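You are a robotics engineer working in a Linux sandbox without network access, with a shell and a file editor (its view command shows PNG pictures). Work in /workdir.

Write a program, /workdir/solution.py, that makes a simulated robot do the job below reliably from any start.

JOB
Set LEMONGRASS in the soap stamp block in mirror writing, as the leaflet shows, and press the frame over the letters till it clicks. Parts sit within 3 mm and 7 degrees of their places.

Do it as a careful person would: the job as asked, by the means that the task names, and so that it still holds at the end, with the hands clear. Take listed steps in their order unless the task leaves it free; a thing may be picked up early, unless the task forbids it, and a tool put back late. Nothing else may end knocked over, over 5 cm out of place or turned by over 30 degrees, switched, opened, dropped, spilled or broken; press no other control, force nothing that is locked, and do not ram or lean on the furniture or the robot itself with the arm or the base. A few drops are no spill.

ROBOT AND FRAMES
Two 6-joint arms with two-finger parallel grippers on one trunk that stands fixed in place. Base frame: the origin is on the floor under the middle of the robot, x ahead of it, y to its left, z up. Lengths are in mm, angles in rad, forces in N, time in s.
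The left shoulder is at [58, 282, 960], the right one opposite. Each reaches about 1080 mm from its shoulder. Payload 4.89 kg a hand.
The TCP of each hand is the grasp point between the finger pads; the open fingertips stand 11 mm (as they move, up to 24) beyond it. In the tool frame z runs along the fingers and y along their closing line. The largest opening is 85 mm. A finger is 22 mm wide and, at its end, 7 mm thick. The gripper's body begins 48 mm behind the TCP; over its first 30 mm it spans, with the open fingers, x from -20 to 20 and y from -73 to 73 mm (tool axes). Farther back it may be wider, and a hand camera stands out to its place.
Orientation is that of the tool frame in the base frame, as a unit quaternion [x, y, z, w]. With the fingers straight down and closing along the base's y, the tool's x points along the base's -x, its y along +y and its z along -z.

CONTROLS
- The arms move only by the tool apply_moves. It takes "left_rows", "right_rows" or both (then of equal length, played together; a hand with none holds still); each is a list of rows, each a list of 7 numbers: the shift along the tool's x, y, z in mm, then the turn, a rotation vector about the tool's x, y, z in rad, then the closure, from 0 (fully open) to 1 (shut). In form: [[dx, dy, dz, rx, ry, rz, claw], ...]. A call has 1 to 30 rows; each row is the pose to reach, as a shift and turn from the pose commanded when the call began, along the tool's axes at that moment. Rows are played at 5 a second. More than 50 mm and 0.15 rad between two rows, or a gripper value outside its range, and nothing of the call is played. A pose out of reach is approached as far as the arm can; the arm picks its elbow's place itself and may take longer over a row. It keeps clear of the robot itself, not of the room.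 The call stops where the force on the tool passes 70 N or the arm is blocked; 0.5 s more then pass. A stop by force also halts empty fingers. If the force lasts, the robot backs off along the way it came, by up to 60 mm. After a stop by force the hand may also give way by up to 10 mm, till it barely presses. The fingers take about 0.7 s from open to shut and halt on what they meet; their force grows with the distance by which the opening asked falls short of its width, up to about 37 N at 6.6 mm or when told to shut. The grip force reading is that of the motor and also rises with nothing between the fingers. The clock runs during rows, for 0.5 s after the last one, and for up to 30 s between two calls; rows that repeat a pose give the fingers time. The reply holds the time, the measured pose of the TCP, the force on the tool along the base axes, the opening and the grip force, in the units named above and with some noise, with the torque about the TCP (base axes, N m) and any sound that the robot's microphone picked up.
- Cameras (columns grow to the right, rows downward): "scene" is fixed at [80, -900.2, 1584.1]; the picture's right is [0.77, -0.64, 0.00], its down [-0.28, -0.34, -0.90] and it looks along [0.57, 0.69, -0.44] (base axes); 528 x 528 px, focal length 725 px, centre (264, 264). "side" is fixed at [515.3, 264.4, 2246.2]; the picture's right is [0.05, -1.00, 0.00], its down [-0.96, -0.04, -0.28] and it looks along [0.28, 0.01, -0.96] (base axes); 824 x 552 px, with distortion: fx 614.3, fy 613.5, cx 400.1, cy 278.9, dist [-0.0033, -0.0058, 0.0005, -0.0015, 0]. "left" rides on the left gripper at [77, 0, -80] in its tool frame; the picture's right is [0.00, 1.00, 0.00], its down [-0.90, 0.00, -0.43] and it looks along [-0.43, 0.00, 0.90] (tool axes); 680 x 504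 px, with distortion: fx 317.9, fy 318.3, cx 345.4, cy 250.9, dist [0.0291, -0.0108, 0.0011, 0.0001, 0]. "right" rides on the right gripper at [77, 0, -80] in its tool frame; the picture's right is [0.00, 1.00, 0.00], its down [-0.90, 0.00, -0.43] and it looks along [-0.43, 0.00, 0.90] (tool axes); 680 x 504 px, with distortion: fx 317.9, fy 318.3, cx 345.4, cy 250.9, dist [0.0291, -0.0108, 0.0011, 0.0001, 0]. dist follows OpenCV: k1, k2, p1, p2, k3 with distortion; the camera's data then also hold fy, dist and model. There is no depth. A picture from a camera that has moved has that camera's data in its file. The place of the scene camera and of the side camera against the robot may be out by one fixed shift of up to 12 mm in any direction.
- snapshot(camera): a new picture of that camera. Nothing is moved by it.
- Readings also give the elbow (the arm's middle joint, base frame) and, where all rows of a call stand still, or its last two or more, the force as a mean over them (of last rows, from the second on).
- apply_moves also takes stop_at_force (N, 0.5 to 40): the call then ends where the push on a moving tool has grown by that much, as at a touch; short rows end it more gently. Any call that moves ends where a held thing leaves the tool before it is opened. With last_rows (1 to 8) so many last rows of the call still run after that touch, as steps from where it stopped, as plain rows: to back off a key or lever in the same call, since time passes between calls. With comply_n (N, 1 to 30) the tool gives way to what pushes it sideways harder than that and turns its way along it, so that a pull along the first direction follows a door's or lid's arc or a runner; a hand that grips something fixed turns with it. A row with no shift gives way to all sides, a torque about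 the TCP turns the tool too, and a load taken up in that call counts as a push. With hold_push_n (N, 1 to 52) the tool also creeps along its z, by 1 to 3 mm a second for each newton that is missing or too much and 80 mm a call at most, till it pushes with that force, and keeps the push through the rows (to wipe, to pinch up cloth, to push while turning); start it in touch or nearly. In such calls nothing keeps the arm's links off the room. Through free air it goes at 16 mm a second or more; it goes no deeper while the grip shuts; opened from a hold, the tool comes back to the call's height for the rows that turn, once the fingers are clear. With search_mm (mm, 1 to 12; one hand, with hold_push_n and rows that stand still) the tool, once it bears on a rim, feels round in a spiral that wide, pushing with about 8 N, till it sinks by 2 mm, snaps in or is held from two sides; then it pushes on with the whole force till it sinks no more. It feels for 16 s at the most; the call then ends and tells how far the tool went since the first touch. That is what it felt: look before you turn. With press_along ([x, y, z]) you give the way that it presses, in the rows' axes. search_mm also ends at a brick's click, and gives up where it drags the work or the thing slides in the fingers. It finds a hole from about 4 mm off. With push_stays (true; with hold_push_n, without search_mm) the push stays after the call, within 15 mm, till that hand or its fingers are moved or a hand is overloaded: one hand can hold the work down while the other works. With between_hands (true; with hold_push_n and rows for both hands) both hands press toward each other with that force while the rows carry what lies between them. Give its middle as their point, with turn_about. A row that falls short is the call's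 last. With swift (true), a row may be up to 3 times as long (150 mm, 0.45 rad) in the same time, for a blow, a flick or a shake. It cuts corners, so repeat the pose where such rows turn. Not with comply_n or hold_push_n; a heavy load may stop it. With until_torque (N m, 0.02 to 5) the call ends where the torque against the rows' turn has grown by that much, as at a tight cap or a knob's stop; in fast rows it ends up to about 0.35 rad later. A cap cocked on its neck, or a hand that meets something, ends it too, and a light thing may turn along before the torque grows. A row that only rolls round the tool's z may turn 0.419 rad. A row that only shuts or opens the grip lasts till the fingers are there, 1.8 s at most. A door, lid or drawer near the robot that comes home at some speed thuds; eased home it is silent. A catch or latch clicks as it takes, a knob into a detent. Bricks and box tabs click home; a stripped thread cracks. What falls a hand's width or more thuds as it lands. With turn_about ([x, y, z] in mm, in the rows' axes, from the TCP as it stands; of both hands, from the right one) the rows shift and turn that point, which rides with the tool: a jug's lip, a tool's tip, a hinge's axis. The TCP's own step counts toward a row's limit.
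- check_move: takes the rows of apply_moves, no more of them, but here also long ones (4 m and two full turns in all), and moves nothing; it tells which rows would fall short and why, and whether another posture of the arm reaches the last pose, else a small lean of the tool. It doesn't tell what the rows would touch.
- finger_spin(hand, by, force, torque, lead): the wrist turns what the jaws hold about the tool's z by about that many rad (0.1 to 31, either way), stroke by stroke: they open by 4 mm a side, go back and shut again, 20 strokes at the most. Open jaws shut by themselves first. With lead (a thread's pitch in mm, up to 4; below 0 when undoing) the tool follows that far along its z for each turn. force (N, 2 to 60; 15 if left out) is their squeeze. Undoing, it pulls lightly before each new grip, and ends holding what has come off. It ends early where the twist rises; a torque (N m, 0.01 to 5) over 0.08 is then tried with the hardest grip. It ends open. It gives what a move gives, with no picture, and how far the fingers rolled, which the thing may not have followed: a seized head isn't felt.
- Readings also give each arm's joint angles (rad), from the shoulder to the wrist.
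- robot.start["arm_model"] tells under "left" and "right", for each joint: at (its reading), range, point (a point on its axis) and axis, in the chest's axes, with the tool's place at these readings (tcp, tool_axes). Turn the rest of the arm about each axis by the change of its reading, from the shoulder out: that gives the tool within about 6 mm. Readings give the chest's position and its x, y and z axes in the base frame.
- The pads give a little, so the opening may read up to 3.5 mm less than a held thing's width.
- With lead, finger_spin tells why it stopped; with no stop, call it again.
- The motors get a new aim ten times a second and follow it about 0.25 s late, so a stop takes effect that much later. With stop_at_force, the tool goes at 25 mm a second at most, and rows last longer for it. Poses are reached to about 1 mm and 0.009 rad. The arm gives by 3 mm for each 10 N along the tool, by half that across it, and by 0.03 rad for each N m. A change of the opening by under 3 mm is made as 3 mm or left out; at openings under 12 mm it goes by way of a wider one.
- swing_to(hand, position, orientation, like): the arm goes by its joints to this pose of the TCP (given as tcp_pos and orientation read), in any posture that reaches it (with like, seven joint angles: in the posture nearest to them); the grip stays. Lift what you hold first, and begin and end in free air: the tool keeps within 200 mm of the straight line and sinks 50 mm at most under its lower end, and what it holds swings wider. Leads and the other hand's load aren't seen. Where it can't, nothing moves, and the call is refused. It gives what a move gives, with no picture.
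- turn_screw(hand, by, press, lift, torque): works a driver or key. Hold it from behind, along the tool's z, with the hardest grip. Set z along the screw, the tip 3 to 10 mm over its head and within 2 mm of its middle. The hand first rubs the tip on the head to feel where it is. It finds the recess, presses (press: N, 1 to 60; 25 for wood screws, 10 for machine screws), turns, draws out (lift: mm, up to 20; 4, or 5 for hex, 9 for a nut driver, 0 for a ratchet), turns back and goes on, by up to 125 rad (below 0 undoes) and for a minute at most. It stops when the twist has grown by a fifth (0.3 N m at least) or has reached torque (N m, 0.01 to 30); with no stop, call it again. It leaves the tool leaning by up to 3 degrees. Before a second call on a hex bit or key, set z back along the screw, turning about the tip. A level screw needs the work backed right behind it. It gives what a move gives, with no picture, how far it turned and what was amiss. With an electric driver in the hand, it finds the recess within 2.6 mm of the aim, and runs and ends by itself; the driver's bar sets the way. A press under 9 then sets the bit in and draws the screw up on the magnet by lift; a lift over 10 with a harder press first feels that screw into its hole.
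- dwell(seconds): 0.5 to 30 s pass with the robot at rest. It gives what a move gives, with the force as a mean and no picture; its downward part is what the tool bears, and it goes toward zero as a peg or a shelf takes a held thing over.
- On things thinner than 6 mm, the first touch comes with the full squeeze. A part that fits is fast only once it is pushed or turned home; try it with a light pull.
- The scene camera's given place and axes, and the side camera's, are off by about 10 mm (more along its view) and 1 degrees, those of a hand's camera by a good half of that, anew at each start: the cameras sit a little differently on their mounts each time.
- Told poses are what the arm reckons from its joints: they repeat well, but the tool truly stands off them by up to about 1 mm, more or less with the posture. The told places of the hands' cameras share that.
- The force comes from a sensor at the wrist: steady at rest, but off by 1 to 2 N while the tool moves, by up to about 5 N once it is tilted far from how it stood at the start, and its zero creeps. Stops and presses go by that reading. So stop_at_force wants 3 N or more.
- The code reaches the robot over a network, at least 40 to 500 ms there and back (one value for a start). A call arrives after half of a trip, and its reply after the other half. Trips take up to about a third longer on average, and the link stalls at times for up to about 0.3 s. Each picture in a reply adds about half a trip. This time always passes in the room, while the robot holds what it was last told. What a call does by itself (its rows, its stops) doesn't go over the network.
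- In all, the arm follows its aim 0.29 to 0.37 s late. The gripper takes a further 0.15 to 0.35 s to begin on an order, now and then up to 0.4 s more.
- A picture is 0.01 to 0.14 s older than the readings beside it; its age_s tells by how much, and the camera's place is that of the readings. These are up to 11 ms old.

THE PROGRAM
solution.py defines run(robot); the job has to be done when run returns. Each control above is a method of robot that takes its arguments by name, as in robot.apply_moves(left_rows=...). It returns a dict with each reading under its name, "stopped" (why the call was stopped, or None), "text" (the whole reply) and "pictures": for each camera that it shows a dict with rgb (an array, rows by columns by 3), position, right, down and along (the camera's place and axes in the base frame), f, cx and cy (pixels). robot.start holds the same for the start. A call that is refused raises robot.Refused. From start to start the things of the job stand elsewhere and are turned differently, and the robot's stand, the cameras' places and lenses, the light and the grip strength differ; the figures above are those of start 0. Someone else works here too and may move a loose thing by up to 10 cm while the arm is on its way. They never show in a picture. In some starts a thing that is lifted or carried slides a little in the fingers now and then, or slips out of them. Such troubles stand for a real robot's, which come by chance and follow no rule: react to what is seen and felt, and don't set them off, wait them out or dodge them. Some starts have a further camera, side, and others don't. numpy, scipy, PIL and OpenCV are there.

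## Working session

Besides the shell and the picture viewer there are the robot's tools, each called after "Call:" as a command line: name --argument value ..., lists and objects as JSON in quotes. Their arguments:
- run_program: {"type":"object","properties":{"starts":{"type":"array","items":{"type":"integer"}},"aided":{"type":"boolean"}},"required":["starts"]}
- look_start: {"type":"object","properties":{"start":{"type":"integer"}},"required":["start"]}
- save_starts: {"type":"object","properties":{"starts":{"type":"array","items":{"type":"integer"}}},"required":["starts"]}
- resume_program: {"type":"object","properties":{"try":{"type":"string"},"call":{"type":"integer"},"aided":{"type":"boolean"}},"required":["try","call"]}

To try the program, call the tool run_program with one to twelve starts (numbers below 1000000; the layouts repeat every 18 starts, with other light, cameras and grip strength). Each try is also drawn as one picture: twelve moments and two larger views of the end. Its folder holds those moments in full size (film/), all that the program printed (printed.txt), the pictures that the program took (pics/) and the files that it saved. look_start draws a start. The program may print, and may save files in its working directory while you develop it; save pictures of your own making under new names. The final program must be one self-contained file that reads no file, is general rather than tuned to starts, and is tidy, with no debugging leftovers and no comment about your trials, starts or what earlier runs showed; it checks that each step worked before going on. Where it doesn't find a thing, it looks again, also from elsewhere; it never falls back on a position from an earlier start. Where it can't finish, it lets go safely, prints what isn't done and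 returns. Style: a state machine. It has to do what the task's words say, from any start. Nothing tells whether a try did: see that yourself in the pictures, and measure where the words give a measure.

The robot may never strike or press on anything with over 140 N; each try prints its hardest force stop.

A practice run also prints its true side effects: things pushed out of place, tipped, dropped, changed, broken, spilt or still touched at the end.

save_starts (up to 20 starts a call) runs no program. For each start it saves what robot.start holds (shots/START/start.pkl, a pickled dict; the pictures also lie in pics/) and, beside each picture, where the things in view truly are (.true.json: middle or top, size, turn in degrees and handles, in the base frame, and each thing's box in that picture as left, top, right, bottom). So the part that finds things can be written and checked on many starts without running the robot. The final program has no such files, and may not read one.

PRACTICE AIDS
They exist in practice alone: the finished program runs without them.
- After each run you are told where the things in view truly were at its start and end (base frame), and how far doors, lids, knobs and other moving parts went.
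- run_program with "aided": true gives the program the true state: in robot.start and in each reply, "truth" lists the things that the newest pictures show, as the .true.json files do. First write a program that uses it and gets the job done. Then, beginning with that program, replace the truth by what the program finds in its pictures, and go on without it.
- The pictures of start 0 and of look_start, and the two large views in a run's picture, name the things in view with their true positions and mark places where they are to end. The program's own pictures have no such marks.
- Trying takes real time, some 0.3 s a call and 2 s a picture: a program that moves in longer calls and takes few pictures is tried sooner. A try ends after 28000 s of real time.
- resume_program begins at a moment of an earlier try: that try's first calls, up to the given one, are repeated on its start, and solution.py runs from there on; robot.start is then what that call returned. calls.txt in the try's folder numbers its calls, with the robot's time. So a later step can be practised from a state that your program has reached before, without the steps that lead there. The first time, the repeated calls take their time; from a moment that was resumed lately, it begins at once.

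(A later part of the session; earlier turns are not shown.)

```bash
cd /workdir && cat src/e_find.py src/f_letters.py
```

```text
# ---------------------------------------------------------------- finding the parts


def sightings(views, material, level, height, lengths, widths):
    """Poses of the patches of a material that have this size at this height; the most often seen first."""
    poses = []
    for view in views:
        mask = cv2.GaussianBlur(view.channel(material), (0, 0), 0.8) > level
        for contour in cv2.findContours(mask.astype(np.uint8), cv2.RETR_EXTERNAL, cv2.CHAIN_APPROX_NONE)[0]:
            if len(contour) < 60 or sample(view.open_area(), contour[:, 0]).min() < -8:
                continue
            rim = view.ground(contour[:, 0].astype(float), height)
            centre, (length, width), degrees = cv2.minAreaRect(rim[:, :2].astype(np.float32))
            if length < width:
                length, width, degrees = width, length, degrees + 90
            if lengths[0] < length < lengths[1] and widths[0] < width < widths[1]:
                poses.append(shift(*centre, height) @ turn(Z, degrees % 180 - 180))
    found = []
    while poses:
        places, ways = np.array(poses)[:, :3, 3], np.array(poses)[:, :3, 0]
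        near = (np.linalg.norm(places[:, None] - places, axis=2) < 30) & (abs(ways @ ways.T) > 0.97)
        best = np.argmax(near.sum(1) - places[:, 0] / 1000)
        found.append(shift(*np.median(places[near[best]], axis=0) - places[best]) @ poses[best])
        poses = [pose for pose, taken in zip(poses, near[best]) if not taken]
    return found


def gather(views, image_of, points):
    """For each view, its picture's values at these points; NaN where it does not see them."""
    return np.array([np.where(view.sees(points), sample(image_of(view), view.project(points)), np.nan)
                     for view in views])


def mean_seen(values, axis=None):
    """Mean of the values that were seen; 0 where there are none."""
    return np.nansum(values, axis) / np.maximum(np.isfinite(values).sum(axis), 1)


def grid(xs, ys, z=0.0):
    return np.stack(np.broadcast_arrays(np.asarray(xs)[None], np.asarray(ys)[:, None], z), -1)


def sight_block(views, table, before):
    """The block's rough pose from its stripe; the sockets tell on which side of the stripe it lies."""
    stripes = sightings(views, "red", 0.22, table + BLOCK_HEIGHT, (175, 225), (0, 14))
    if not stripes:
        return None
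    ways = [stripes[0] @ turn(Z, degrees) @ shift(y=-STRIPE.boxes[0, :, 1].mean()) for degrees in (0, 180)]
    if before is not None:
        return max(ways, key=lambda pose: pose[:3, 0] @ before[:3, 0])

    def ripple(pose):
        xs = np.arange(-80, 80, 2.0)
        darkness = gather(views, lambda view: view.channel("black"), carry(pose, grid(xs, np.arange(-8, 9, 2.0))))
        return abs(np.nan_to_num(darkness - mean_seen(darkness, 2)[..., None]) @ np.exp(2j * np.pi * xs / PITCH)).sum()

    return max(ways, key=ripple)


def sight_frame(views, table, block):
    frames = sightings(views, "teal", 0.2, table + TRAY_FLOOR + 9, (165, 215), (30, 58))
    return next((raised(pose, -9) for pose in frames if pose[0, 3] < block[0, 3] + 110), None)


def find_holders(views, table):
    places = sightings(views, "wood", 0.3, table + HOLDER_HEIGHT - 3, (130, 170), (100, 135))
    fits = [refit(HOLDER, raised(pose, 3), views, (10, 10, 0.5, 0, 0, 6), (8, 6, 4, 3, 2)) for pose in places]
    return [fit.pose for fit in fits if fit.score > 0.35]


def find_leaflet(views, table, block):
    """The leaflet's pose from its outer two prints, set right by the dark line along its foot."""
    def line(pose):
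        darkness = gather(views, lambda view: view.channel("black"), carry(pose, grid(range(-190, 191, 20), (-4, 0, 4))))
        return mean_seen(darkness[:, 1] - np.maximum(darkness[:, 0], darkness[:, 2]))

    prints = sightings(views, "teal", 0.08, table + PRINT_HEIGHT, (92, 128), (15, 48))
    places = [pose[:3, 3] for pose in prints if 40 < pose[0, 3] - block[0, 3] < 300]
    for left, right in product(places, repeat=2):
        if abs(left[1] - right[1] - PRINT_SPAN) < 30 and abs(left[0] - right[0]) < 60:
            rough = shift(*(left + right) / 2 - PRINT_HEIGHT * Z) @ turn(Z, heading(right - left))
            return max((rough @ shift(y=back - PRINT_SETBACK) @ turn(Z, degrees)
                        for back, degrees in product(range(-10, 11, 2), range(-4, 5))), key=line)
    return None


def find_edge(views, table, front):
    """How far the table top is seen to reach toward the robot: to the first step in brightness."""
    xs = np.arange(front, front - 200, -2.0)
    darkness = gather(views, lambda view: view.channel("black"), grid(xs, np.arange(-350, 351, 10.0), table))
    steps = abs(darkness[..., 3:] - darkness[..., :-3])
    smooth = np.isfinite(steps).any(0) & (mean_seen(steps, 0) < 0.035)
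    return xs[np.argmax(np.r_[smooth.mean(0) < 0.4, True])]


@dataclass(eq=False)
class Letter:
    """A letter piece; its name is None until it has been read."""

    pose: np.ndarray
    name: str = None
    in_holder: bool = False
    seated: bool = False
    views: list = field(default_factory=list)

    @property
    def middle(self):
        return (self.pose @ LETTER_MIDDLE)[:3, 3]


class Bench:
    """What is known of the things on the table."""

    def __init__(self):
        self.table = TABLE_GUESS
        self.edge = self.block = self.frame = self.tray = self.leaflet = None
        self.holders, self.letters = [], []

    @property
    def row(self):
        """The letters that are seated in the block, in the order of the word."""
        return [letter for letter in self.letters if letter.seated]

    def fixtures(self):
        """Boxes and pose of each thing on which a letter may lie."""
        things = [(np.array([BLOCK_BOX]), self.block), (FRAME.boxes, self.frame), (np.array([TRAY_BOX]), self.tray)]
        things += [(HOLDER.boxes, pose) for pose in self.holders]
        return [(boxes, pose) for boxes, pose in things if pose is not None]

    def without(self, part):
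        """The same bench without one letter or without the frame."""
        bench = copy(self)
        bench.letters = [letter for letter in self.letters if letter is not part]
        bench.frame = None if part is self.frame else self.frame
        return bench

    def place_block(self, pose):
        self.block = pose
        for index, letter in enumerate(self.row):
            letter.pose = pose @ socket(index)

    def hiders(self, near):
        """Boxes and pose of the things that may hide a letter whose middle is near this place."""
        letters = [(LETTER.solid, letter.pose) for letter in self.letters
                   if 9 < np.linalg.norm(letter.middle - near) < 80]
        return letters + [(boxes, pose) for boxes, pose in self.fixtures()
                          if np.linalg.norm(pose[:3, 3] - near) < 160]

    def support(self, places):
        """The height of what lies under these places."""
        heights = np.full(places.shape[:-1], self.table)
        for boxes, pose in self.fixtures():
            local = carry(inverse(pose), places)[..., :2]
            for low, high in boxes:
                over = ((local > low[:2]) & (local < high[:2])).all(-1)
                heights[over] = np.maximum(heights[over], pose[2, 3] + high[2])
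        return heights

    def solids(self):
        """All that the hand has to keep clear of, the table first."""
        solids = [cuboids([box((0, 2000), 3000, (self.table - 100, self.table))])]
        solids += [pose @ cuboids(boxes) for boxes, pose in self.fixtures()]
        solids += [letter.pose @ LETTER.cuboids for letter in self.letters]
        if self.leaflet is not None:
            solids += [self.leaflet @ LEAFLET, self.leaflet @ BEHIND_LEAFLET]
        return np.vstack(solids)

# ---------------------------------------------------------------- finding and reading the letters

GOOD_FIT, GOOD_READING = 0.45, 0.7


def best_views(views, place, count, steepest=65):
    """The nearest views of a place that look at it from different sides."""
    def way(view):
        return view.camera[:3, 3] - place

    chosen = []
    for view in sorted(views, key=lambda view: np.linalg.norm(way(view))):
        if (len(chosen) < count and angle(unit(way(view)), Z) < steepest and view.sees(place[None], 25)[0]
                and all(angle(unit(way(view)), unit(way(other))) > 14 for other in chosen)):
            chosen.append(view)
    return chosen


@lru_cache(maxsize=None)
def glyph(name):
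    """A glyph over the letter's own x and y, at 2 pixels a millimetre."""
    image = np.zeros((170, 140), np.uint8)
    strokes = [np.round(np.array(stroke) * (-10, 10) + (70, 85)).astype(np.int32) for stroke in STROKES[name]]
    cv2.polylines(image, strokes, False, 255, round(10 * STROKE_WIDTH))
    return cv2.GaussianBlur(cv2.resize(image, (28, 34), interpolation=cv2.INTER_AREA).astype(np.float32), (0, 0), 0.8)


def is_upright(pose):
    return angle(pose[:3, 2], Z) < 8


def read(pose, views):
    """The glyph's name, or None if it is unclear, and the letter's pose with y toward the glyph's top."""
    face = pose @ shift(z=GLYPH_TOP - 0.4)
    points = carry(face, grid(np.arange(-7.75, 8, 0.5), np.arange(-9.25, 9.5, 0.5)))
    views = [view for view in views if angle(unit(view.camera[:3, 3] - face[:3, 3]), face[:3, 2]) < 52]
    if not views or not is_upright(pose):
        return None, pose
    image = mean_seen(gather(views, lambda view: view.channel("gold"), points), 0).astype(np.float32)
    ways = [(pose, image), (pose @ turn(Z, 180), image[::-1, ::-1].copy())]
    # A glyph that looks alike both ways round is taken to stand with its top away from the robot.
    readings = sorted(((cv2.matchTemplate(turned, glyph(name), cv2.TM_CCOEFF_NORMED).max() + 0.005 * way[0, 1],
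                        name, way) for name in STROKES for way, turned in ways), key=lambda reading: -reading[0])
    score, name, way = readings[0]
    rival = next(reading[0] for reading in readings if reading[1] != name)
    read.last = score, rival, image
    return (name, way) if score > GOOD_READING and score > rival + 0.04 else (None, pose)


def refit_letter(pose, views, hiders, spread, reaches=(4, 3, 2, 2)):
    return refit(LETTER, pose, views, spread, reaches, axes=shift(*(pose @ LETTER_MIDDLE)[:3, 3]), others=hiders)


def contrast(pose, views, hiders):
    """The best place near this pose for a letter's outline, and how well it parts dark from light there."""
    shifts = grid(np.arange(-8, 8.1, 1.6), np.arange(-8, 8.1, 1.6)).reshape(-1, 3)
    middle, falls = (pose @ LETTER_MIDDLE)[:3, 3], [np.zeros((len(shifts), 20))]
    for view in views:
        _, pixels, normals = outline(LETTER, pose, view, hiders)
        moved = (view.project(middle + shifts) - view.project(middle))[:, None] + pixels
        inside, outside = (sample(view.channel("black"), moved + way * normals) for way in (-2, 2))
        falls.append((inside - outside).clip(-0.3, 0.3) * (inside > 0.5))
    scores = np.hstack(falls).mean(1)
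    return scores.max(), shift(*shifts[scores.argmax()]) @ pose


def seek_letter(place, views, hiders):
    """The best fit of a letter that rests in any way near this place, without lying in another thing."""
    solids = np.vstack([np.zeros((0, 4, 4))] + [pose @ cuboids(boxes) for boxes, pose in hiders])

    def merit(fit):
        return fit.score if gaps(fit.pose @ LETTER.cuboids, solids) > -3 else 0.0

    guesses = [contrast(shift(*place) @ turn(Z, yaw) @ stance, views, hiders)
               for stance, turns in ((UPRIGHT, 180), (FLAT, 360), (ON_EDGE, 360)) for yaw in range(0, turns, 15)]
    guesses = [pose for _, pose in sorted(guesses, key=lambda guess: -guess[0])[:8]]
    best = max((refit_letter(pose, views, hiders, (3, 3, 0.3, 0, 0, 10), (5, 4, 3, 2, 2)) for pose in guesses), key=merit)
    if merit(best) < 0.6:
        leaning = max((refit_letter(pose, views, hiders, (5, 5, 5, 25, 25, 15), (10, 8, 6, 5, 4, 3, 2, 2))
                       for pose in guesses), key=merit)
        best = leaning if merit(leaning) > merit(best) + 0.1 else best
    return best.pose if merit(best) > GOOD_FIT else None


def dark_places(views, bench):
    """Places where all pictures show something of a letter's size that is not yet known."""
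    xs, ys = np.arange(bench.edge, bench.leaflet[0, 3] + 70, 2.5), np.arange(-520, 520, 2.5)
    places = grid(xs, ys)
    places[..., 2] = bench.support(places)
    votes = cv2.GaussianBlur(mean_seen(gather(views, lambda view: view.channel("ink"), places + 10 * Z), 0), (0, 0), 1.6)
    behind = carry(inverse(bench.leaflet), places)
    votes[(abs(behind[..., 0]) < 205) & (behind[..., 1] > 10)] = 0
    for letter in bench.letters:
        votes[np.linalg.norm(places - letter.middle, axis=2) < 21] = 0
    found = []
    while votes.max() > 0.6 and len(found) < 16:
        distances = np.linalg.norm(places[..., :2] - places.reshape(-1, 3)[votes.argmax(), :2], axis=2)
        weights = (distances < 13) * (votes - 0.45).clip(0)
        found.append(np.r_[np.tensordot(weights, places[..., :2]) / weights.sum(), places[distances == 0][0, 2]])
        votes[np.linalg.norm(places[..., :2] - found[-1][:2], axis=2) < 19] = 0
        votes[distances < 13] = 0
    return found


def is_set_right(name, pose, block, index):
    """Whether a letter that was read in a socket is the right one, with its foot toward the stripe."""
    return name == WORD[index] and (name in "NOS" or pose[:3, 1] @ block[:3, 1] > 0)


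def seated_letters(views, block):
    """The letters that stand right in the block, from the first socket on."""
    letters = []
    for index in range(len(WORD)):
        pose = block @ socket(index)
        if not is_set_right(*read(pose, best_views(views, pose[:3, 3] + GLYPH_TOP * Z, 3)), block, index):
            break
        letters.append(Letter(pose, WORD[index], seated=True))
    return letters


def slotted_letters(views, holder):
    letters = []
    for x, y in HOLDER_SLOTS:
        pose = holder @ shift(x, y, -PEG_TOP)
        near = best_views(views, pose[:3, 3] + BODY_TOP * Z, 4)
        fit = refit_letter(pose, near, [(HOLDER.boxes, holder)], (1, 1, 0.3, 0, 0, 2), (3, 2, 2))
        if fit.score > GOOD_FIT:
            name, pose = read(fit.pose, near)
            letters.append(Letter(pose, name, in_holder=True, views=near))
    return letters
```

```bash
cd /workdir && cat src/g_plan.py
```

```text
# ---------------------------------------------------------------- keeping clear

WRIST_CUBE = np.diag([52, 52, 52, 1.0])


def gaps(moving, solids, far=15.0):
    """For each set of moving cuboids, its least distance from the solids, up to far; below 0 if they meet."""
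    flat = moving.reshape(-1, 4, 4)
    spans = [abs(group[:, :3, :3]).sum(2) for group in (flat, solids)]
    ways = flat[:, None, :3, 3] - solids[:, :3, 3]
    ours, theirs = np.nonzero((abs(ways) < spans[0][:, None] + spans[1] + far).all(2))
    one, other = flat[ours, :3, :3], solids[theirs, :3, :3]
    first, second = unit(one.swapaxes(1, 2)), unit(other.swapaxes(1, 2))
    lines = unit(np.hstack([first, second, np.cross(first[:, :, None], second[:, None]).reshape(-1, 9, 3) + 1e-6]))
    between = abs(lines @ ways[ours, theirs, :, None])[..., 0] - abs(lines @ one).sum(2) - abs(lines @ other).sum(2)
    least = np.full(len(flat), far)
    np.minimum.at(least, ours, between.max(1))
    return least.reshape(moving.shape[:-2]).min(-1)


def room(arm, poses, width, solids, load=None, spare=0.0):
    """The least distance of hand, wrist and load from the solids over these tool poses; -1 if out of reach."""
    postures = [arm.posture(pose, spare) for pose in poses]
    if any(posture is None for posture in postures):
        return -1.0
    hand = hand_solids(round(width, 1))
    hand = hand if load is None else np.vstack([hand, load])
    wrists = np.array([shift(*point) @ WRIST_CUBE for _, points in postures for point in points])
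    return min(gaps(np.array(poses)[:, None] @ hand, solids).min(), gaps(wrists, solids))


def route(arm, start, goal, width, solids, load=None):
    """Tool poses from start to goal that keep well clear, by way of a higher or nearer line if need be."""
    for back, up in ((0, 0), (0, 30), (0, 70), (60, 70), (130, 110), (220, 160)):
        detour = shift(-back, 0, up)
        middle = arm.line(detour @ start, detour @ goal)
        if middle is None or room(arm, [detour @ start, *middle], width, solids, load) < 8:
            continue
        if not up:
            return middle
        out, home = straight(start, detour @ start, 25), straight(detour @ goal, goal, 25)
        if room(arm, out + home, width, solids, load) > 1:
            return out + middle + home
    return None


def viewpoint(arm, target, yaw, lean, distance):
    """The tool pose at which the hand camera sees the target a little above the middle of its picture."""
    pose = turn(Z, yaw) @ turn(Y, -lean) @ DOWN
    return shift(*target - carry(pose, np.array([77, 0, -80]) + distance * np.array([-0.25, 0, 0.97]))) @ pose


# ---------------------------------------------------------------- choosing grips and places

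HOVER, STEEPEST, SPARE = 50.0, 57.0, 0.09
LEAST_GAP, LEAST_AREA, PLAY = 0.8, 28, 4.5
PAD_PLACES = np.array([(across, 0, deep) for across in np.arange(-16, 16.1, 1.0) for deep in np.arange(-8, 12.1, 1.0)])


@dataclass
class Move:
    """One arm takes a part from its pose to a goal; the grip is the tool's pose in the part's frame."""

    arm: Arm
    grip: np.ndarray
    width: float
    pose: np.ndarray
    goal: np.ndarray


def grips(faces, pose, goal, here, there, leans):
    """Merit and grip for each way of leaning the hand that is clear of the solids here and there."""
    up = pose[2, :3]
    if abs(up @ faces.closing) > 0.6:
        return
    down = unit((up @ faces.closing) * faces.closing - up)
    for closing, lean in product((faces.closing, -faces.closing), leans):
        axes = shift(*faces.middle)
        axes[:3, :3] = np.c_[np.cross(closing, down), closing, down]
        axes = axes @ turn(Y, lean)
        tilts = np.array([angle((end @ axes)[:3, 2], -Z) for end in (pose, goal)])
        if tilts.max() > STEEPEST:
            continue
        points = carry(inverse(axes), faces.points)
        under = (abs(points[:, 0] - PAD_PLACES[:, :1]) < PAD_HALF) & (points[:, 2] < PAD_PLACES[:, 2:])
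        area = under.sum(1)
        merit = np.sqrt(area.clip(0, 200) / 40) - 0.012 * abs(PAD_PLACES[:, 0]) - ((tilts / 55) ** 2 + (tilts / 55) ** 6).sum()
        tools = np.tile(axes, (len(area), 1, 1))
        tools[:, :3, 3] = carry(axes, PAD_PLACES - tip_length(faces.width) * Z)
        keep = area >= LEAST_AREA
        open_hand = hand_solids(faces.width + PLAY)
        for end, hand, solids in ((np.eye(4), hand_solids(faces.width - 2)[[0, 3]], faces.wider),
                                  (pose, open_hand, here), (goal, open_hand, there)):
            gap = gaps((end @ tools[keep])[:, None] @ hand, solids, 3.0)
            merit[keep] -= 1.2 * (1 - gap / 3) ** 2
            keep[keep] = gap > LEAST_GAP
        if keep.any():
            best = np.argmax(np.where(keep, merit, -np.inf))
            yield merit[best] + faces.merit, tools[best], faces.width


def can_work(arm, tool, width, solids, gap=LEAST_GAP):
    """Whether the arm can come down to this tool pose from above."""
    return room(arm, [tool, raised(tool, HOVER)], width + PLAY, solids, spare=SPARE) > gap


def plan_fitting(arms, faces, pose, goal, solids, camera_way):
    """The best move of a part to its seat, if there is one; the camera is better on one side."""
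    options = [(merit + 0.5 * (goal @ grip)[:3, 0] @ camera_way, grip, width)
               for merit, grip, width in grips(faces, pose, goal, solids, solids, range(-30, 31, 6))]
    for _, grip, width in sorted(options, key=lambda option: -option[0]):
        for arm in sorted(arms, key=lambda arm: np.linalg.norm(arm.base - (pose + goal)[:3, 3] / 2)):
            if all(can_work(arm, end @ grip, width, solids) for end in (pose, goal)):
                return Move(arm, grip, width, pose, goal)
    return None


def free_spots(bench, solids, near, size=54):
    """Places on the table with room all round, those first that lie near and toward the middle."""
    places = grid(np.arange(bench.edge + 50, bench.block[0, 3], 18), np.arange(-432, 433, 18), bench.table).reshape(-1, 3)
    yards = np.array([shift(*place) for place in places])[:, None] @ cuboids([box(size, size, (1, 40))])
    gap = gaps(yards, solids[1:])
    cost = 0.5 * np.linalg.norm(places - near, axis=1) + abs(places[:, 1]) + places[:, 0] - 4 * gap
    return places[np.argsort(np.where(gap > 0, cost, np.inf))[:np.count_nonzero(gap > 0)]]


def resting_goals(arm, grip, width, stance, spots, solids):
    """Poses on these spots at which the arm can set down what it holds; the easiest turns first."""
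    for spot in spots:
        goals = [shift(*spot) @ turn(Z, yaw) @ stance for yaw in range(0, 360, 20)]
        postures = [(arm.posture(goal @ grip, SPARE), goal) for goal in goals]
        ranked = sorted((pair for pair in postures if pair[0]), key=lambda pair: effort(pair[0][0]))
        for _, goal in ranked:
            if can_work(arm, goal @ grip, width, solids[1:], 8) and can_work(arm, goal @ grip, width, solids):
                yield goal


def effort(joints):
    """How far these joint angles lie from an easy posture."""
    return (abs(joints[2:] - np.radians((90, 60, 90, 0))) * (1, 0.6, 0.6, 0.3)).sum()


def plan_setting_down(arms, pose, stance, bench, solids, serves=None):
    """The best move of a letter to a free spot, where it rests in this stance and serves the next step."""
    spots = free_spots(bench, solids, pose[:3, 3])
    leans = range(-56, 57, 4 if stance is UPRIGHT and not is_upright(pose) else 14)
    options = [option for faces in LETTER_FACES
               for option in grips(faces, pose, shift(1000, 0, bench.table) @ stance, solids, solids[:1], leans)]
    tries = 0
    for _, grip, width in sorted(options, key=lambda option: -option[0]):
        for arm in sorted(arms, key=lambda arm: np.linalg.norm(arm.base - pose[:3, 3])):
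            if not can_work(arm, pose @ grip, width, solids):
                continue
            for goal in islice(resting_goals(arm, grip, width, stance, spots[:60], solids), 0, 24, 3):
                tries += 1
                if serves is None or serves(goal):
                    return Move(arm, grip, width, pose, goal)
                if tries > 20:
                    return None
    return None


def stance_of(pose):
    """The letter's pose over the origin if it were set down as nearly as can be as it lies now."""
    stances = [UPRIGHT] + [stance @ turn(Z, degrees) for stance in (FLAT, ON_EDGE) for degrees in (0, 180)]
    return max(stances, key=lambda stance: stance[2, :3] @ pose[2, :3])


def plan_letter(arms, bench, letter, seat):
    """The next move that brings a letter on: into its socket, onto its peg, or out to where there is room."""
    solids = bench.without(letter).solids()

    def seating(pose):
        return plan_fitting(arms, HEAD_AND_FOOT, pose, bench.block @ socket(seat), solids, -bench.block[:3, 0])

    def standing(pose):
        return plan_setting_down(arms, pose, UPRIGHT, bench, solids, None if seat is None else seating)

    return ((seat is not None and seating(letter.pose)) or standing(letter.pose)
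            or plan_setting_down(arms, letter.pose, stance_of(letter.pose), bench, solids, standing))


def plan_frame(arms, bench):
    """The move that brings the frame over the letters, either way round."""
    solids = bench.without(bench.frame).solids()
    goals = sorted((bench.block @ turn(Z, degrees) for degrees in (0, 180)), key=lambda goal: apart(goal, bench.frame)[1])
    moves = (plan_fitting(arms, FRAME_SIDES, bench.frame, goal, solids, np.zeros(3)) for goal in goals)
    return next(filter(None, moves), None)
```

```bash
cd /workdir && cat src/h_job.py
```

```text
# ---------------------------------------------------------------- the job


class State(Enum):
    SURVEY = auto()
    CALIBRATE = auto()
    TAKE_STOCK = auto()
    CHOOSE = auto()
    PICK_LETTER = auto()
    SET_DOWN = auto()
    SEAT_LETTER = auto()
    PICK_FRAME = auto()
    FIT_FRAME = auto()
    PRESS_FRAME = auto()
    CHECK = auto()
    RECOVER = auto()
    GIVE_UP = auto()
    DONE = auto()


MOST_TROUBLES, MOST_MOVES = 14, 70
SURVEY_STANDS = [(590, 1200), (540, 1230), (630, 1210), (560, 1160)]
CALIBRATION_LOOKS = [(-90, -5, 230), (-45, 15, 240), (0, -15, 220), (40, 5, 180), (85, 5, 230)]


class Job:
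    """Each state is a method of the same name that does its step, checks it and names the next state."""

    def __init__(self, robot):
        self.link = Link(robot)
        self.arms = [Arm(self.link, name) for name in ("left", "right")]
        self.bench = Bench()
        self.views = []
        self.letter = self.move = None
        self.holding = self.frame_clicked = False
        self.troubles = self.moves = 0

    def run(self):
        state = State.SURVEY
        while state is not State.DONE:
            try:
                state = getattr(self, state.name.lower())()
            except Trouble as trouble:
                print(f"{state.name}: {trouble}")
                self.troubles += 1
                if state is State.GIVE_UP:
                    return
                state = State.RECOVER if self.troubles <= MOST_TROUBLES else State.GIVE_UP

    # ------------------------------------------------------------ moving and looking

    def path(self, arm, goal):
        load = inverse(self.move.grip) @ self.model.cuboids if self.holding and arm is self.move.arm else None
        return route(arm, arm.pose, goal, arm.width, self.bench.solids(), load)

    def go(self, arm, goal):
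        """Bring one hand to a pose in free air, with the other one out of its way."""
        for other in self.arms:
            if other is not arm and apart(other.pose, other.rest)[0] > 20:
                self.travel(other, other.rest)
        self.travel(arm, goal)

    def travel(self, arm, goal):
        path = self.path(arm, goal)
        if path is None:
            raise Trouble(f"no clear way for the {arm.name} arm")
        arm.follow(path)

    def park(self):
        self.go(self.arms[0], self.arms[0].rest)

    def look_at(self, arm, target, yaw, lean, distance):
        """Take a picture of a place, from farther back if need be; gives a list of one view or none."""
        for more_lean, farther in ((0, 0), (12, 0), (12, 40), (24, 40), (36, 40)):
            pose = viewpoint(arm, target, yaw, lean + more_lean, distance + farther)
            if self.path(arm, pose) is not None:
                self.go(arm, pose)
                return [arm.look()]
        return []

    def look_around(self, arm, target, distance=185):
        """Pictures of a place from three sides."""
        if arm.width < OPEN_WIDTH - 5:
            arm.set_width(OPEN_WIDTH)
        swing = 75 - 15 * (self.troubles % 3)
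        yaws = (-swing, 0, swing) if arm.pose[1, 0] > 0 else (swing, 0, -swing)
        return [view for yaw in yaws for view in self.look_at(arm, target, yaw, 6, distance)]

    def nearest_arm(self, place):
        return min(self.arms, key=lambda arm: np.linalg.norm(arm.base - place))

    @property
    def model(self):
        return FRAME if self.letter is None else LETTER

    # ------------------------------------------------------------ finding the things

    def survey(self):
        """Look over the whole bench for the block, the frame and the leaflet."""
        bench, self.views = self.bench, []
        ahead, height = SURVEY_STANDS[self.troubles % len(SURVEY_STANDS)]
        for arm in self.arms:
            for aside, lean in ((290, 12), (70, 12), (70, 36)):
                self.go(arm, shift(ahead, aside * arm.side, height) @ turn(Y, -lean) @ DOWN)
                self.views.append(arm.look())
            if bench.block is not None:
                self.views += self.look_at(arm, bench.block[:3, 3], -90 * arm.side, 0, 270)
        block = sight_block(self.views, bench.table, bench.block)
        if block is None:
            raise Trouble("the block was not found")
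        frame, leaflet = sight_frame(self.views, bench.table, block), find_leaflet(self.views, bench.table, block)
        if frame is None or leaflet is None:
            raise Trouble("the frame was not found" if frame is None else "the leaflet was not found")
        bench.block, bench.frame, bench.leaflet, bench.letters = block, frame, leaflet, []
        return State.TAKE_STOCK if all(arm.calibrated for arm in self.arms) else State.CALIBRATE

    def calibrate(self):
        """Find how each camera truly sits on its hand, from the stripe and the frame seen from many sides."""
        bench, heights = self.bench, []
        for arm in reversed(self.arms):
            middle = (bench.block + bench.frame)[:3, 3] / 2
            for yaw, lean, distance in CALIBRATION_LOOKS:
                self.views += self.look_at(arm, middle, yaw * arm.side, lean, distance)
            arm.calibrated, arm.camera_error = False, np.eye(4)
            own = [view for view in self.views if view.arm is arm]
            fits = [Fit(model, pose, (20, 20, 15, 0, 0, 9)) for model, pose in ((STRIPE, bench.block), (FRAME, bench.frame))]
            stripe, frame = adjust(fits, own, (18, 14, 10, 7, 5, 3, 2, 2), camera_of=arm)
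            dbg("cal", arm.name, untwist(arm.camera_error) * [1, 1, 1, 57, 57, 57], stripe, frame)
            if stripe.score < 0.7 or frame.score < 0.35:
                arm.camera_error = np.eye(4)
                raise Trouble(f"the pictures of the {arm.name} camera do not agree")
            arm.calibrated, bench.block, bench.frame = True, stripe.pose, frame.pose
            heights.append(stripe.pose[2, 3])
        bench.table = np.mean(heights) - BLOCK_HEIGHT
        return State.TAKE_STOCK

    def take_stock(self):
        """Find and read every letter, in the block, in the holders and loose."""
        bench, views = self.bench, self.views
        bench.block[2, 3] = bench.table + BLOCK_HEIGHT
        stripe = refit(STRIPE, bench.block, views, (8, 8, 0, 0, 0, 4), (8, 5, 3, 2, 2))
        frame = refit(FRAME, bench.frame, views, (8, 8, 15, 6, 6, 4), (12, 8, 6, 4, 3, 2, 2))
        dbg("stock", stripe, frame)
        if stripe.score < 0.4 or frame.score < 0.25:
            raise Trouble("the block or the frame is not where it was sighted")
        bench.block, bench.frame, bench.holders = stripe.pose, frame.pose, find_holders(views, bench.table)
        if abs(bench.frame[2, 3] - bench.table - TRAY_FLOOR) < 2.5:
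            bench.tray = bench.frame
        if bench.edge is None:
            bench.edge = find_edge(views, bench.table, min(bench.frame[0, 3], bench.block[0, 3]))
        self.look_closer([pose[:3, 3] for pose in bench.holders] + ([bench.block[:3, 3]] if self.moves else []), 205)
        bench.holders = find_holders(views, bench.table)
        leaflet = find_leaflet(views, bench.table, bench.block)
        bench.leaflet = bench.leaflet if leaflet is None else leaflet
        bench.letters = seated_letters(views, bench.block)
        bench.letters += [letter for holder in bench.holders for letter in slotted_letters(views, holder)]
        self.look_closer([place + 10 * Z for place in dark_places(views, bench)], 185)
        for place in dark_places(views, bench):
            self.note_letter(place, views)
        print("letters:", " ".join((letter.name or "?") + "*" * letter.seated for letter in bench.letters))
        return State.CHOOSE

    def look_closer(self, targets, distance):
        for target in sorted(targets, key=lambda target: -target[1]):
            near = [view for view in best_views(self.views, target, 3, 48)
                    if np.linalg.norm(view.camera[:3, 3] - target) < distance + 45]
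            if len(near) < 3:
                self.views += self.look_around(self.nearest_arm(target), target, distance)

    def note_letter(self, place, views):
        """Add the loose letter that these views show near a place to the bench; tells whether there is one."""
        views = best_views(views, place + 10 * Z, 4)
        pose = seek_letter(place, views, self.bench.hiders(place + 10 * Z)) if len(views) > 1 else None
        if pose is not None:
            name, pose = read(pose, views)
            self.bench.letters.append(Letter(pose, name, views=views))
        return pose is not None

    def choose(self):
        """Pick the next letter of the word; until it is known, stand up letters that could not be read."""
        bench = self.bench
        seat = len(bench.row)
        if seat == len(WORD):
            return State.PICK_FRAME
        self.moves += 1
        if self.moves > MOST_MOVES:
            return State.GIVE_UP
        others = [letter for letter in bench.letters if not letter.seated]
        target = (bench.block @ socket(seat) @ LETTER_MIDDLE)[:3, 3]
        in_the_way = [letter for letter in others if np.linalg.norm(letter.middle - target) < 24]
        wanted = [letter for letter in others if letter.name == WORD[seat]]
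        unread = [letter for letter in others if letter.name is None and not letter.in_holder]
        for letter in in_the_way or wanted + unread:
            self.letter = letter
            self.move = plan_letter(self.arms, bench, letter, seat if letter in wanted else None)
            if self.move:
                return State.PICK_LETTER
        raise Trouble(f"no {WORD[seat]} was found that the hands can take")

    # ------------------------------------------------------------ taking and setting down

    def approach(self):
        """Bring the open hand over the part and take a picture."""
        move = self.move
        self.go(move.arm, raised(move.pose @ move.grip, HOVER))
        return move.arm.look()

    def take(self, pose, bench):
        """Grip the part at this pose and lift it; the bench is the one that it leaves behind."""
        move, arm, solids = self.move, self.move.arm, bench.solids()
        tool, move.pose = pose @ move.grip, pose
        opening = max((move.width + play for play in (12, 8, PLAY)),
                      key=lambda width: min(gaps(tool @ hand_solids(width), solids[1:]), 2.5))
        arm.set_width(opening)
        arm.glide(raised(tool, 32))
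        if arm.feel(tool, 6):
            if arm.pose[2, 3] - tool[2, 3] > 2.5:
                raise Trouble("the fingers met something on the way down")
            arm.glide(raised(arm.pose, 1.0))
        arm.set_width(0)
        dbg("take", arm.width, move.width, untwist(inverse(tool) @ arm.pose)[:3], arm.force)
        if not self.grips():
            arm.set_width(opening)
            raise Trouble("the fingers did not close on the part")
        self.bench, self.holding, move.grip = bench, True, inverse(pose) @ arm.pose
        arm.follow(straight(arm.pose, raised(arm.pose, 10), 4) + straight(raised(arm.pose, 10), raised(arm.pose, HOVER), 15))
        self.check_grip()

    def grips(self):
        return -3.5 < self.move.arm.width - self.move.width < 2

    def check_grip(self):
        if not self.grips():
            raise Trouble("the part has slipped from the fingers")

    def check_in_hand(self, view):
        """Measure how the part now sits between the pads."""
        self.check_grip()
        move, tool = self.move, view.tool
        axes = tool @ shift(z=tip_length(move.width) - 6)
        fits = [refit(self.model, tool @ inverse(move.grip), [view], spread, reaches, axes=axes)
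                for spread, reaches in (((0.6, 0.3, 0.6, 0.3, 1, 0.3), (3, 2, 2)),
                                        ((2, 0.3, 2.5, 0.3, 6, 0.3), (12, 9, 6, 4, 3, 2, 2)))]
        dbg("in hand", *fits)
        fit = fits[1] if fits[1].score > fits[0].score + 0.1 else fits[0]
        move.grip = inverse(fit.pose) @ tool
        return fit.score > 0.35

    def release(self):
        arm = self.move.arm
        arm.set_width(self.move.width + PLAY + 2)
        self.holding = False
        arm.follow(straight(arm.pose, raised(arm.pose, HOVER), 12))

    def lower_onto_table(self):
        move, arm = self.move, self.move.arm
        if not arm.feel(raised(move.goal @ move.grip, -5), 4):
            raise Trouble("the table was not felt")
        pose = arm.pose @ inverse(move.grip)
        dbg("down", untwist(inverse(move.goal) @ pose)[:3], arm.force, self.link.reading["stopped"])
        if pose[2, 3] - move.goal[2, 3] > 12:
            raise Trouble("something is in the way on the table")
        self.release()
        return shift(*(pose - move.goal)[:2, 3]) @ move.goal

    # ------------------------------------------------------------ letters

    def pick_letter(self):
        letter, arm = self.letter, self.move.arm
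        if abs(arm.width - self.move.width - 26) > 4:
            arm.set_width(self.move.width + 26)
        view = self.approach()
        hiders = self.bench.hiders(letter.middle)
        now = refit_letter(letter.pose, [view], hiders, (3, 3, 0.2, 0, 0, 5), (6, 4, 3, 2))
        dbg("pick", letter.name, arm.name, now)
        if now.score < 0.35 or np.linalg.norm(now.change[:3]) > 3.5:
            raise Trouble("the letter is no longer where it was")
        views = [view, view] + [old for old in letter.views if old.arm is arm][:3]
        pose = refit_letter(letter.pose, views, hiders, (1.5, 1.5, 0.3, 0, 0, 3), (3, 2, 2)).pose
        if read(pose, [view])[0] not in (None, letter.name) and letter.name:
            raise Trouble("the letter reads differently from close by")
        self.take(pose, self.bench.without(letter))
        seat = self.bench.block @ socket(len(self.bench.row))
        return State.SEAT_LETTER if np.allclose(self.move.goal, seat) else State.SET_DOWN

    def set_down(self):
        """Put the held letter on its free spot and look how it came to rest."""
        move, arm = self.move, self.move.arm
        self.go(arm, raised(move.goal @ move.grip, HOVER))
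        planned = move.grip
        self.check_in_hand(arm.look())
        if room(arm, [move.goal @ move.grip], move.width + PLAY, self.bench.solids()) < 0:
            move.grip = planned
        arm.glide(raised(move.goal @ move.grip, 30))
        pose = self.lower_onto_table()
        place = np.r_[(pose @ LETTER_MIDDLE)[:2, 3], self.bench.table]
        if not self.note_letter(place, self.look_around(arm, place + 10 * Z, 170)):
            raise Trouble("the letter is not where it was set down")
        dbg("stands", self.bench.letters[-1].name, untwist(inverse(pose) @ self.bench.letters[-1].pose) * [1, 1, 1, 57, 57, 57])
        return State.CHOOSE

    def measure_block(self, view, hiders=()):
        """Set the block's pose right by its stripe and the seated letters."""
        bench = self.bench
        models = [STRIPE] + [row_model(len(bench.row))] * bool(bench.row)
        fit = refit(models, bench.block, [view], (2, 2, 0.1, 0, 0, 1), (8, 5, 3, 2, 2), others=hiders)
        dbg("block", fit)
        if fit.score < 0.45 or fit.count < 25:
            raise Trouble("the block is no longer where it was")
        bench.place_block(fit.pose)

    def seat_letter(self):
        """Measure the letter and the block in one picture, then feel the peg down into its socket."""
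        bench, move, arm = self.bench, self.move, self.move.arm
        seat = socket(len(bench.row))
        aside = -28 * np.sign(bench.block[0, 1]) * bench.block[:3, 1] + 8 * bench.block[:3, 0]
        self.go(arm, shift(*aside) @ raised(move.goal @ move.grip, HOVER))
        view = arm.look()
        if not self.check_in_hand(view):
            raise Trouble("the letter has shifted in the fingers")
        self.measure_block(view, [(LETTER.solid, view.tool @ inverse(move.grip))])
        tool = bench.block @ seat @ move.grip
        if room(arm, [tool], move.width + PLAY, bench.solids()) < 0:
            raise Trouble("the letter has slid too far in the fingers")
        clear = shift(*-2.5 * bench.block[:3, 0])
        arm.follow(straight(arm.pose, clear @ raised(tool, HOVER - 6), 15) + [clear @ raised(tool, 34)])
        if arm.feel(clear @ raised(tool, PEG_TOP + 5), 5):
            raise Trouble("the letter met something over the block")
        arm.glide(raised(tool, PEG_TOP + 2.5))
        arm.feel(raised(tool, -3), 7)
        self.check_grip()
        dbg("seat", untwist(inverse(bench.block @ seat) @ arm.pose @ inverse(move.grip))[:3], arm.force, self.link.reading["text"][-200:] if arm.clicked else "")
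        if arm.pose[2, 3] - tool[2, 3] > 2.5:
            raise Trouble("the peg did not go into its socket")
        self.release()
        name, pose = read(bench.block @ seat, [arm.look()])
        dbg("read", name, read.last[:2])
        if not is_set_right(name, pose, bench.block, len(bench.row)):
            raise Trouble("the letter is not seen in its socket")
        bench.letters.append(Letter(bench.block @ seat, name, seated=True))
        print("set", WORD[:len(bench.row)])
        return State.CHOOSE

    # ------------------------------------------------------------ the frame

    def pick_frame(self):
        bench, self.letter = self.bench, None
        self.move = move = plan_frame(self.arms, bench)
        if move is None:
            raise Trouble("the hands cannot bring the frame to the block")
        views = self.look_around(move.arm, bench.frame[:3, 3], 200)
        views.append(self.approach())
        fit = refit(FRAME, bench.frame, views, (3, 3, 1, 1, 1, 2), (6, 4, 3, 2, 2))
        now = refit(FRAME, fit.pose, views[-1:], (1, 1, 1, 0, 0, 1))
        dbg("frame", fit, now)
        if min(fit.score, now.score) < 0.3:
            raise Trouble("the frame is no longer where it was")
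        self.take(fit.pose, bench.without(bench.frame))
        return State.FIT_FRAME

    def fit_frame(self):
        """Measure the frame and the row of letters in one picture, then feel the frame down over them."""
        bench, move, arm = self.bench, self.move, self.move.arm
        seat = inverse(bench.block) @ move.goal
        self.go(arm, raised(move.goal @ move.grip, HOVER + 5))
        view = arm.look()
        if not self.check_in_hand(view):
            raise Trouble("the frame has shifted in the fingers")
        self.measure_block(view, [(FRAME.boxes, view.tool @ inverse(move.grip))])
        tool = bench.block @ seat @ move.grip
        arm.glide(raised(tool, 27))
        arm.look()
        arm.feel(raised(tool, 12), 5)
        dbg("frame down", untwist(inverse(tool) @ arm.pose)[:3], arm.force, self.link.reading["stopped"])
        arm.feel(raised(tool, -2), 6)
        dbg("frame down", untwist(inverse(tool) @ arm.pose)[:3], arm.force, self.link.reading["text"])
        arm.look()
        for push in (15, 30, 45):
            arm.play([arm.pose] * 8, hold_push_n=push)
            dbg("push", untwist(inverse(tool) @ arm.pose)[:3], arm.force, self.link.reading["text"] if arm.clicked else "")
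            if arm.clicked:
                break
        self.release()
        return State.CHECK

    def check(self):
        self.look_around(self.move.arm, self.bench.block[:3, 3], 200)
        self.park()
        return State.DONE

    # ------------------------------------------------------------ trouble

    def let_go(self):
        """Rise clear of the things, put down what is held and open the hands."""
        for arm in self.arms:
            height = self.bench.table + 95 - arm.pose[2, 3]
            if height > 0:
                arm.play(straight(arm.pose, raised(arm.pose, height), 8))
        move = self.move
        if self.holding and move.arm.width > 4:
            solids, pose = self.bench.solids(), move.arm.pose @ inverse(move.grip)
            stance, size = (np.eye(4), 200) if self.letter is None else (stance_of(pose), 54)
            spots = free_spots(self.bench, solids, pose[:3, 3], size)
            move.goal = next(resting_goals(move.arm, move.grip, move.width, stance, spots, solids), move.pose)
            self.go(move.arm, raised(move.goal @ move.grip, HOVER))
            self.lower_onto_table()
        self.holding = False
        self.park()
        for arm in self.arms:
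            arm.set_width(OPEN_WIDTH)

    def recover(self):
        self.let_go()
        return State.SURVEY

    def give_up(self):
        count = len(self.bench.row)
        print(f"Not done: {count} of {len(WORD)} letters are known to be set, and the frame is not pressed home.")
        self.let_go()
        return State.DONE


def run(robot):
    Job(robot).run()
```

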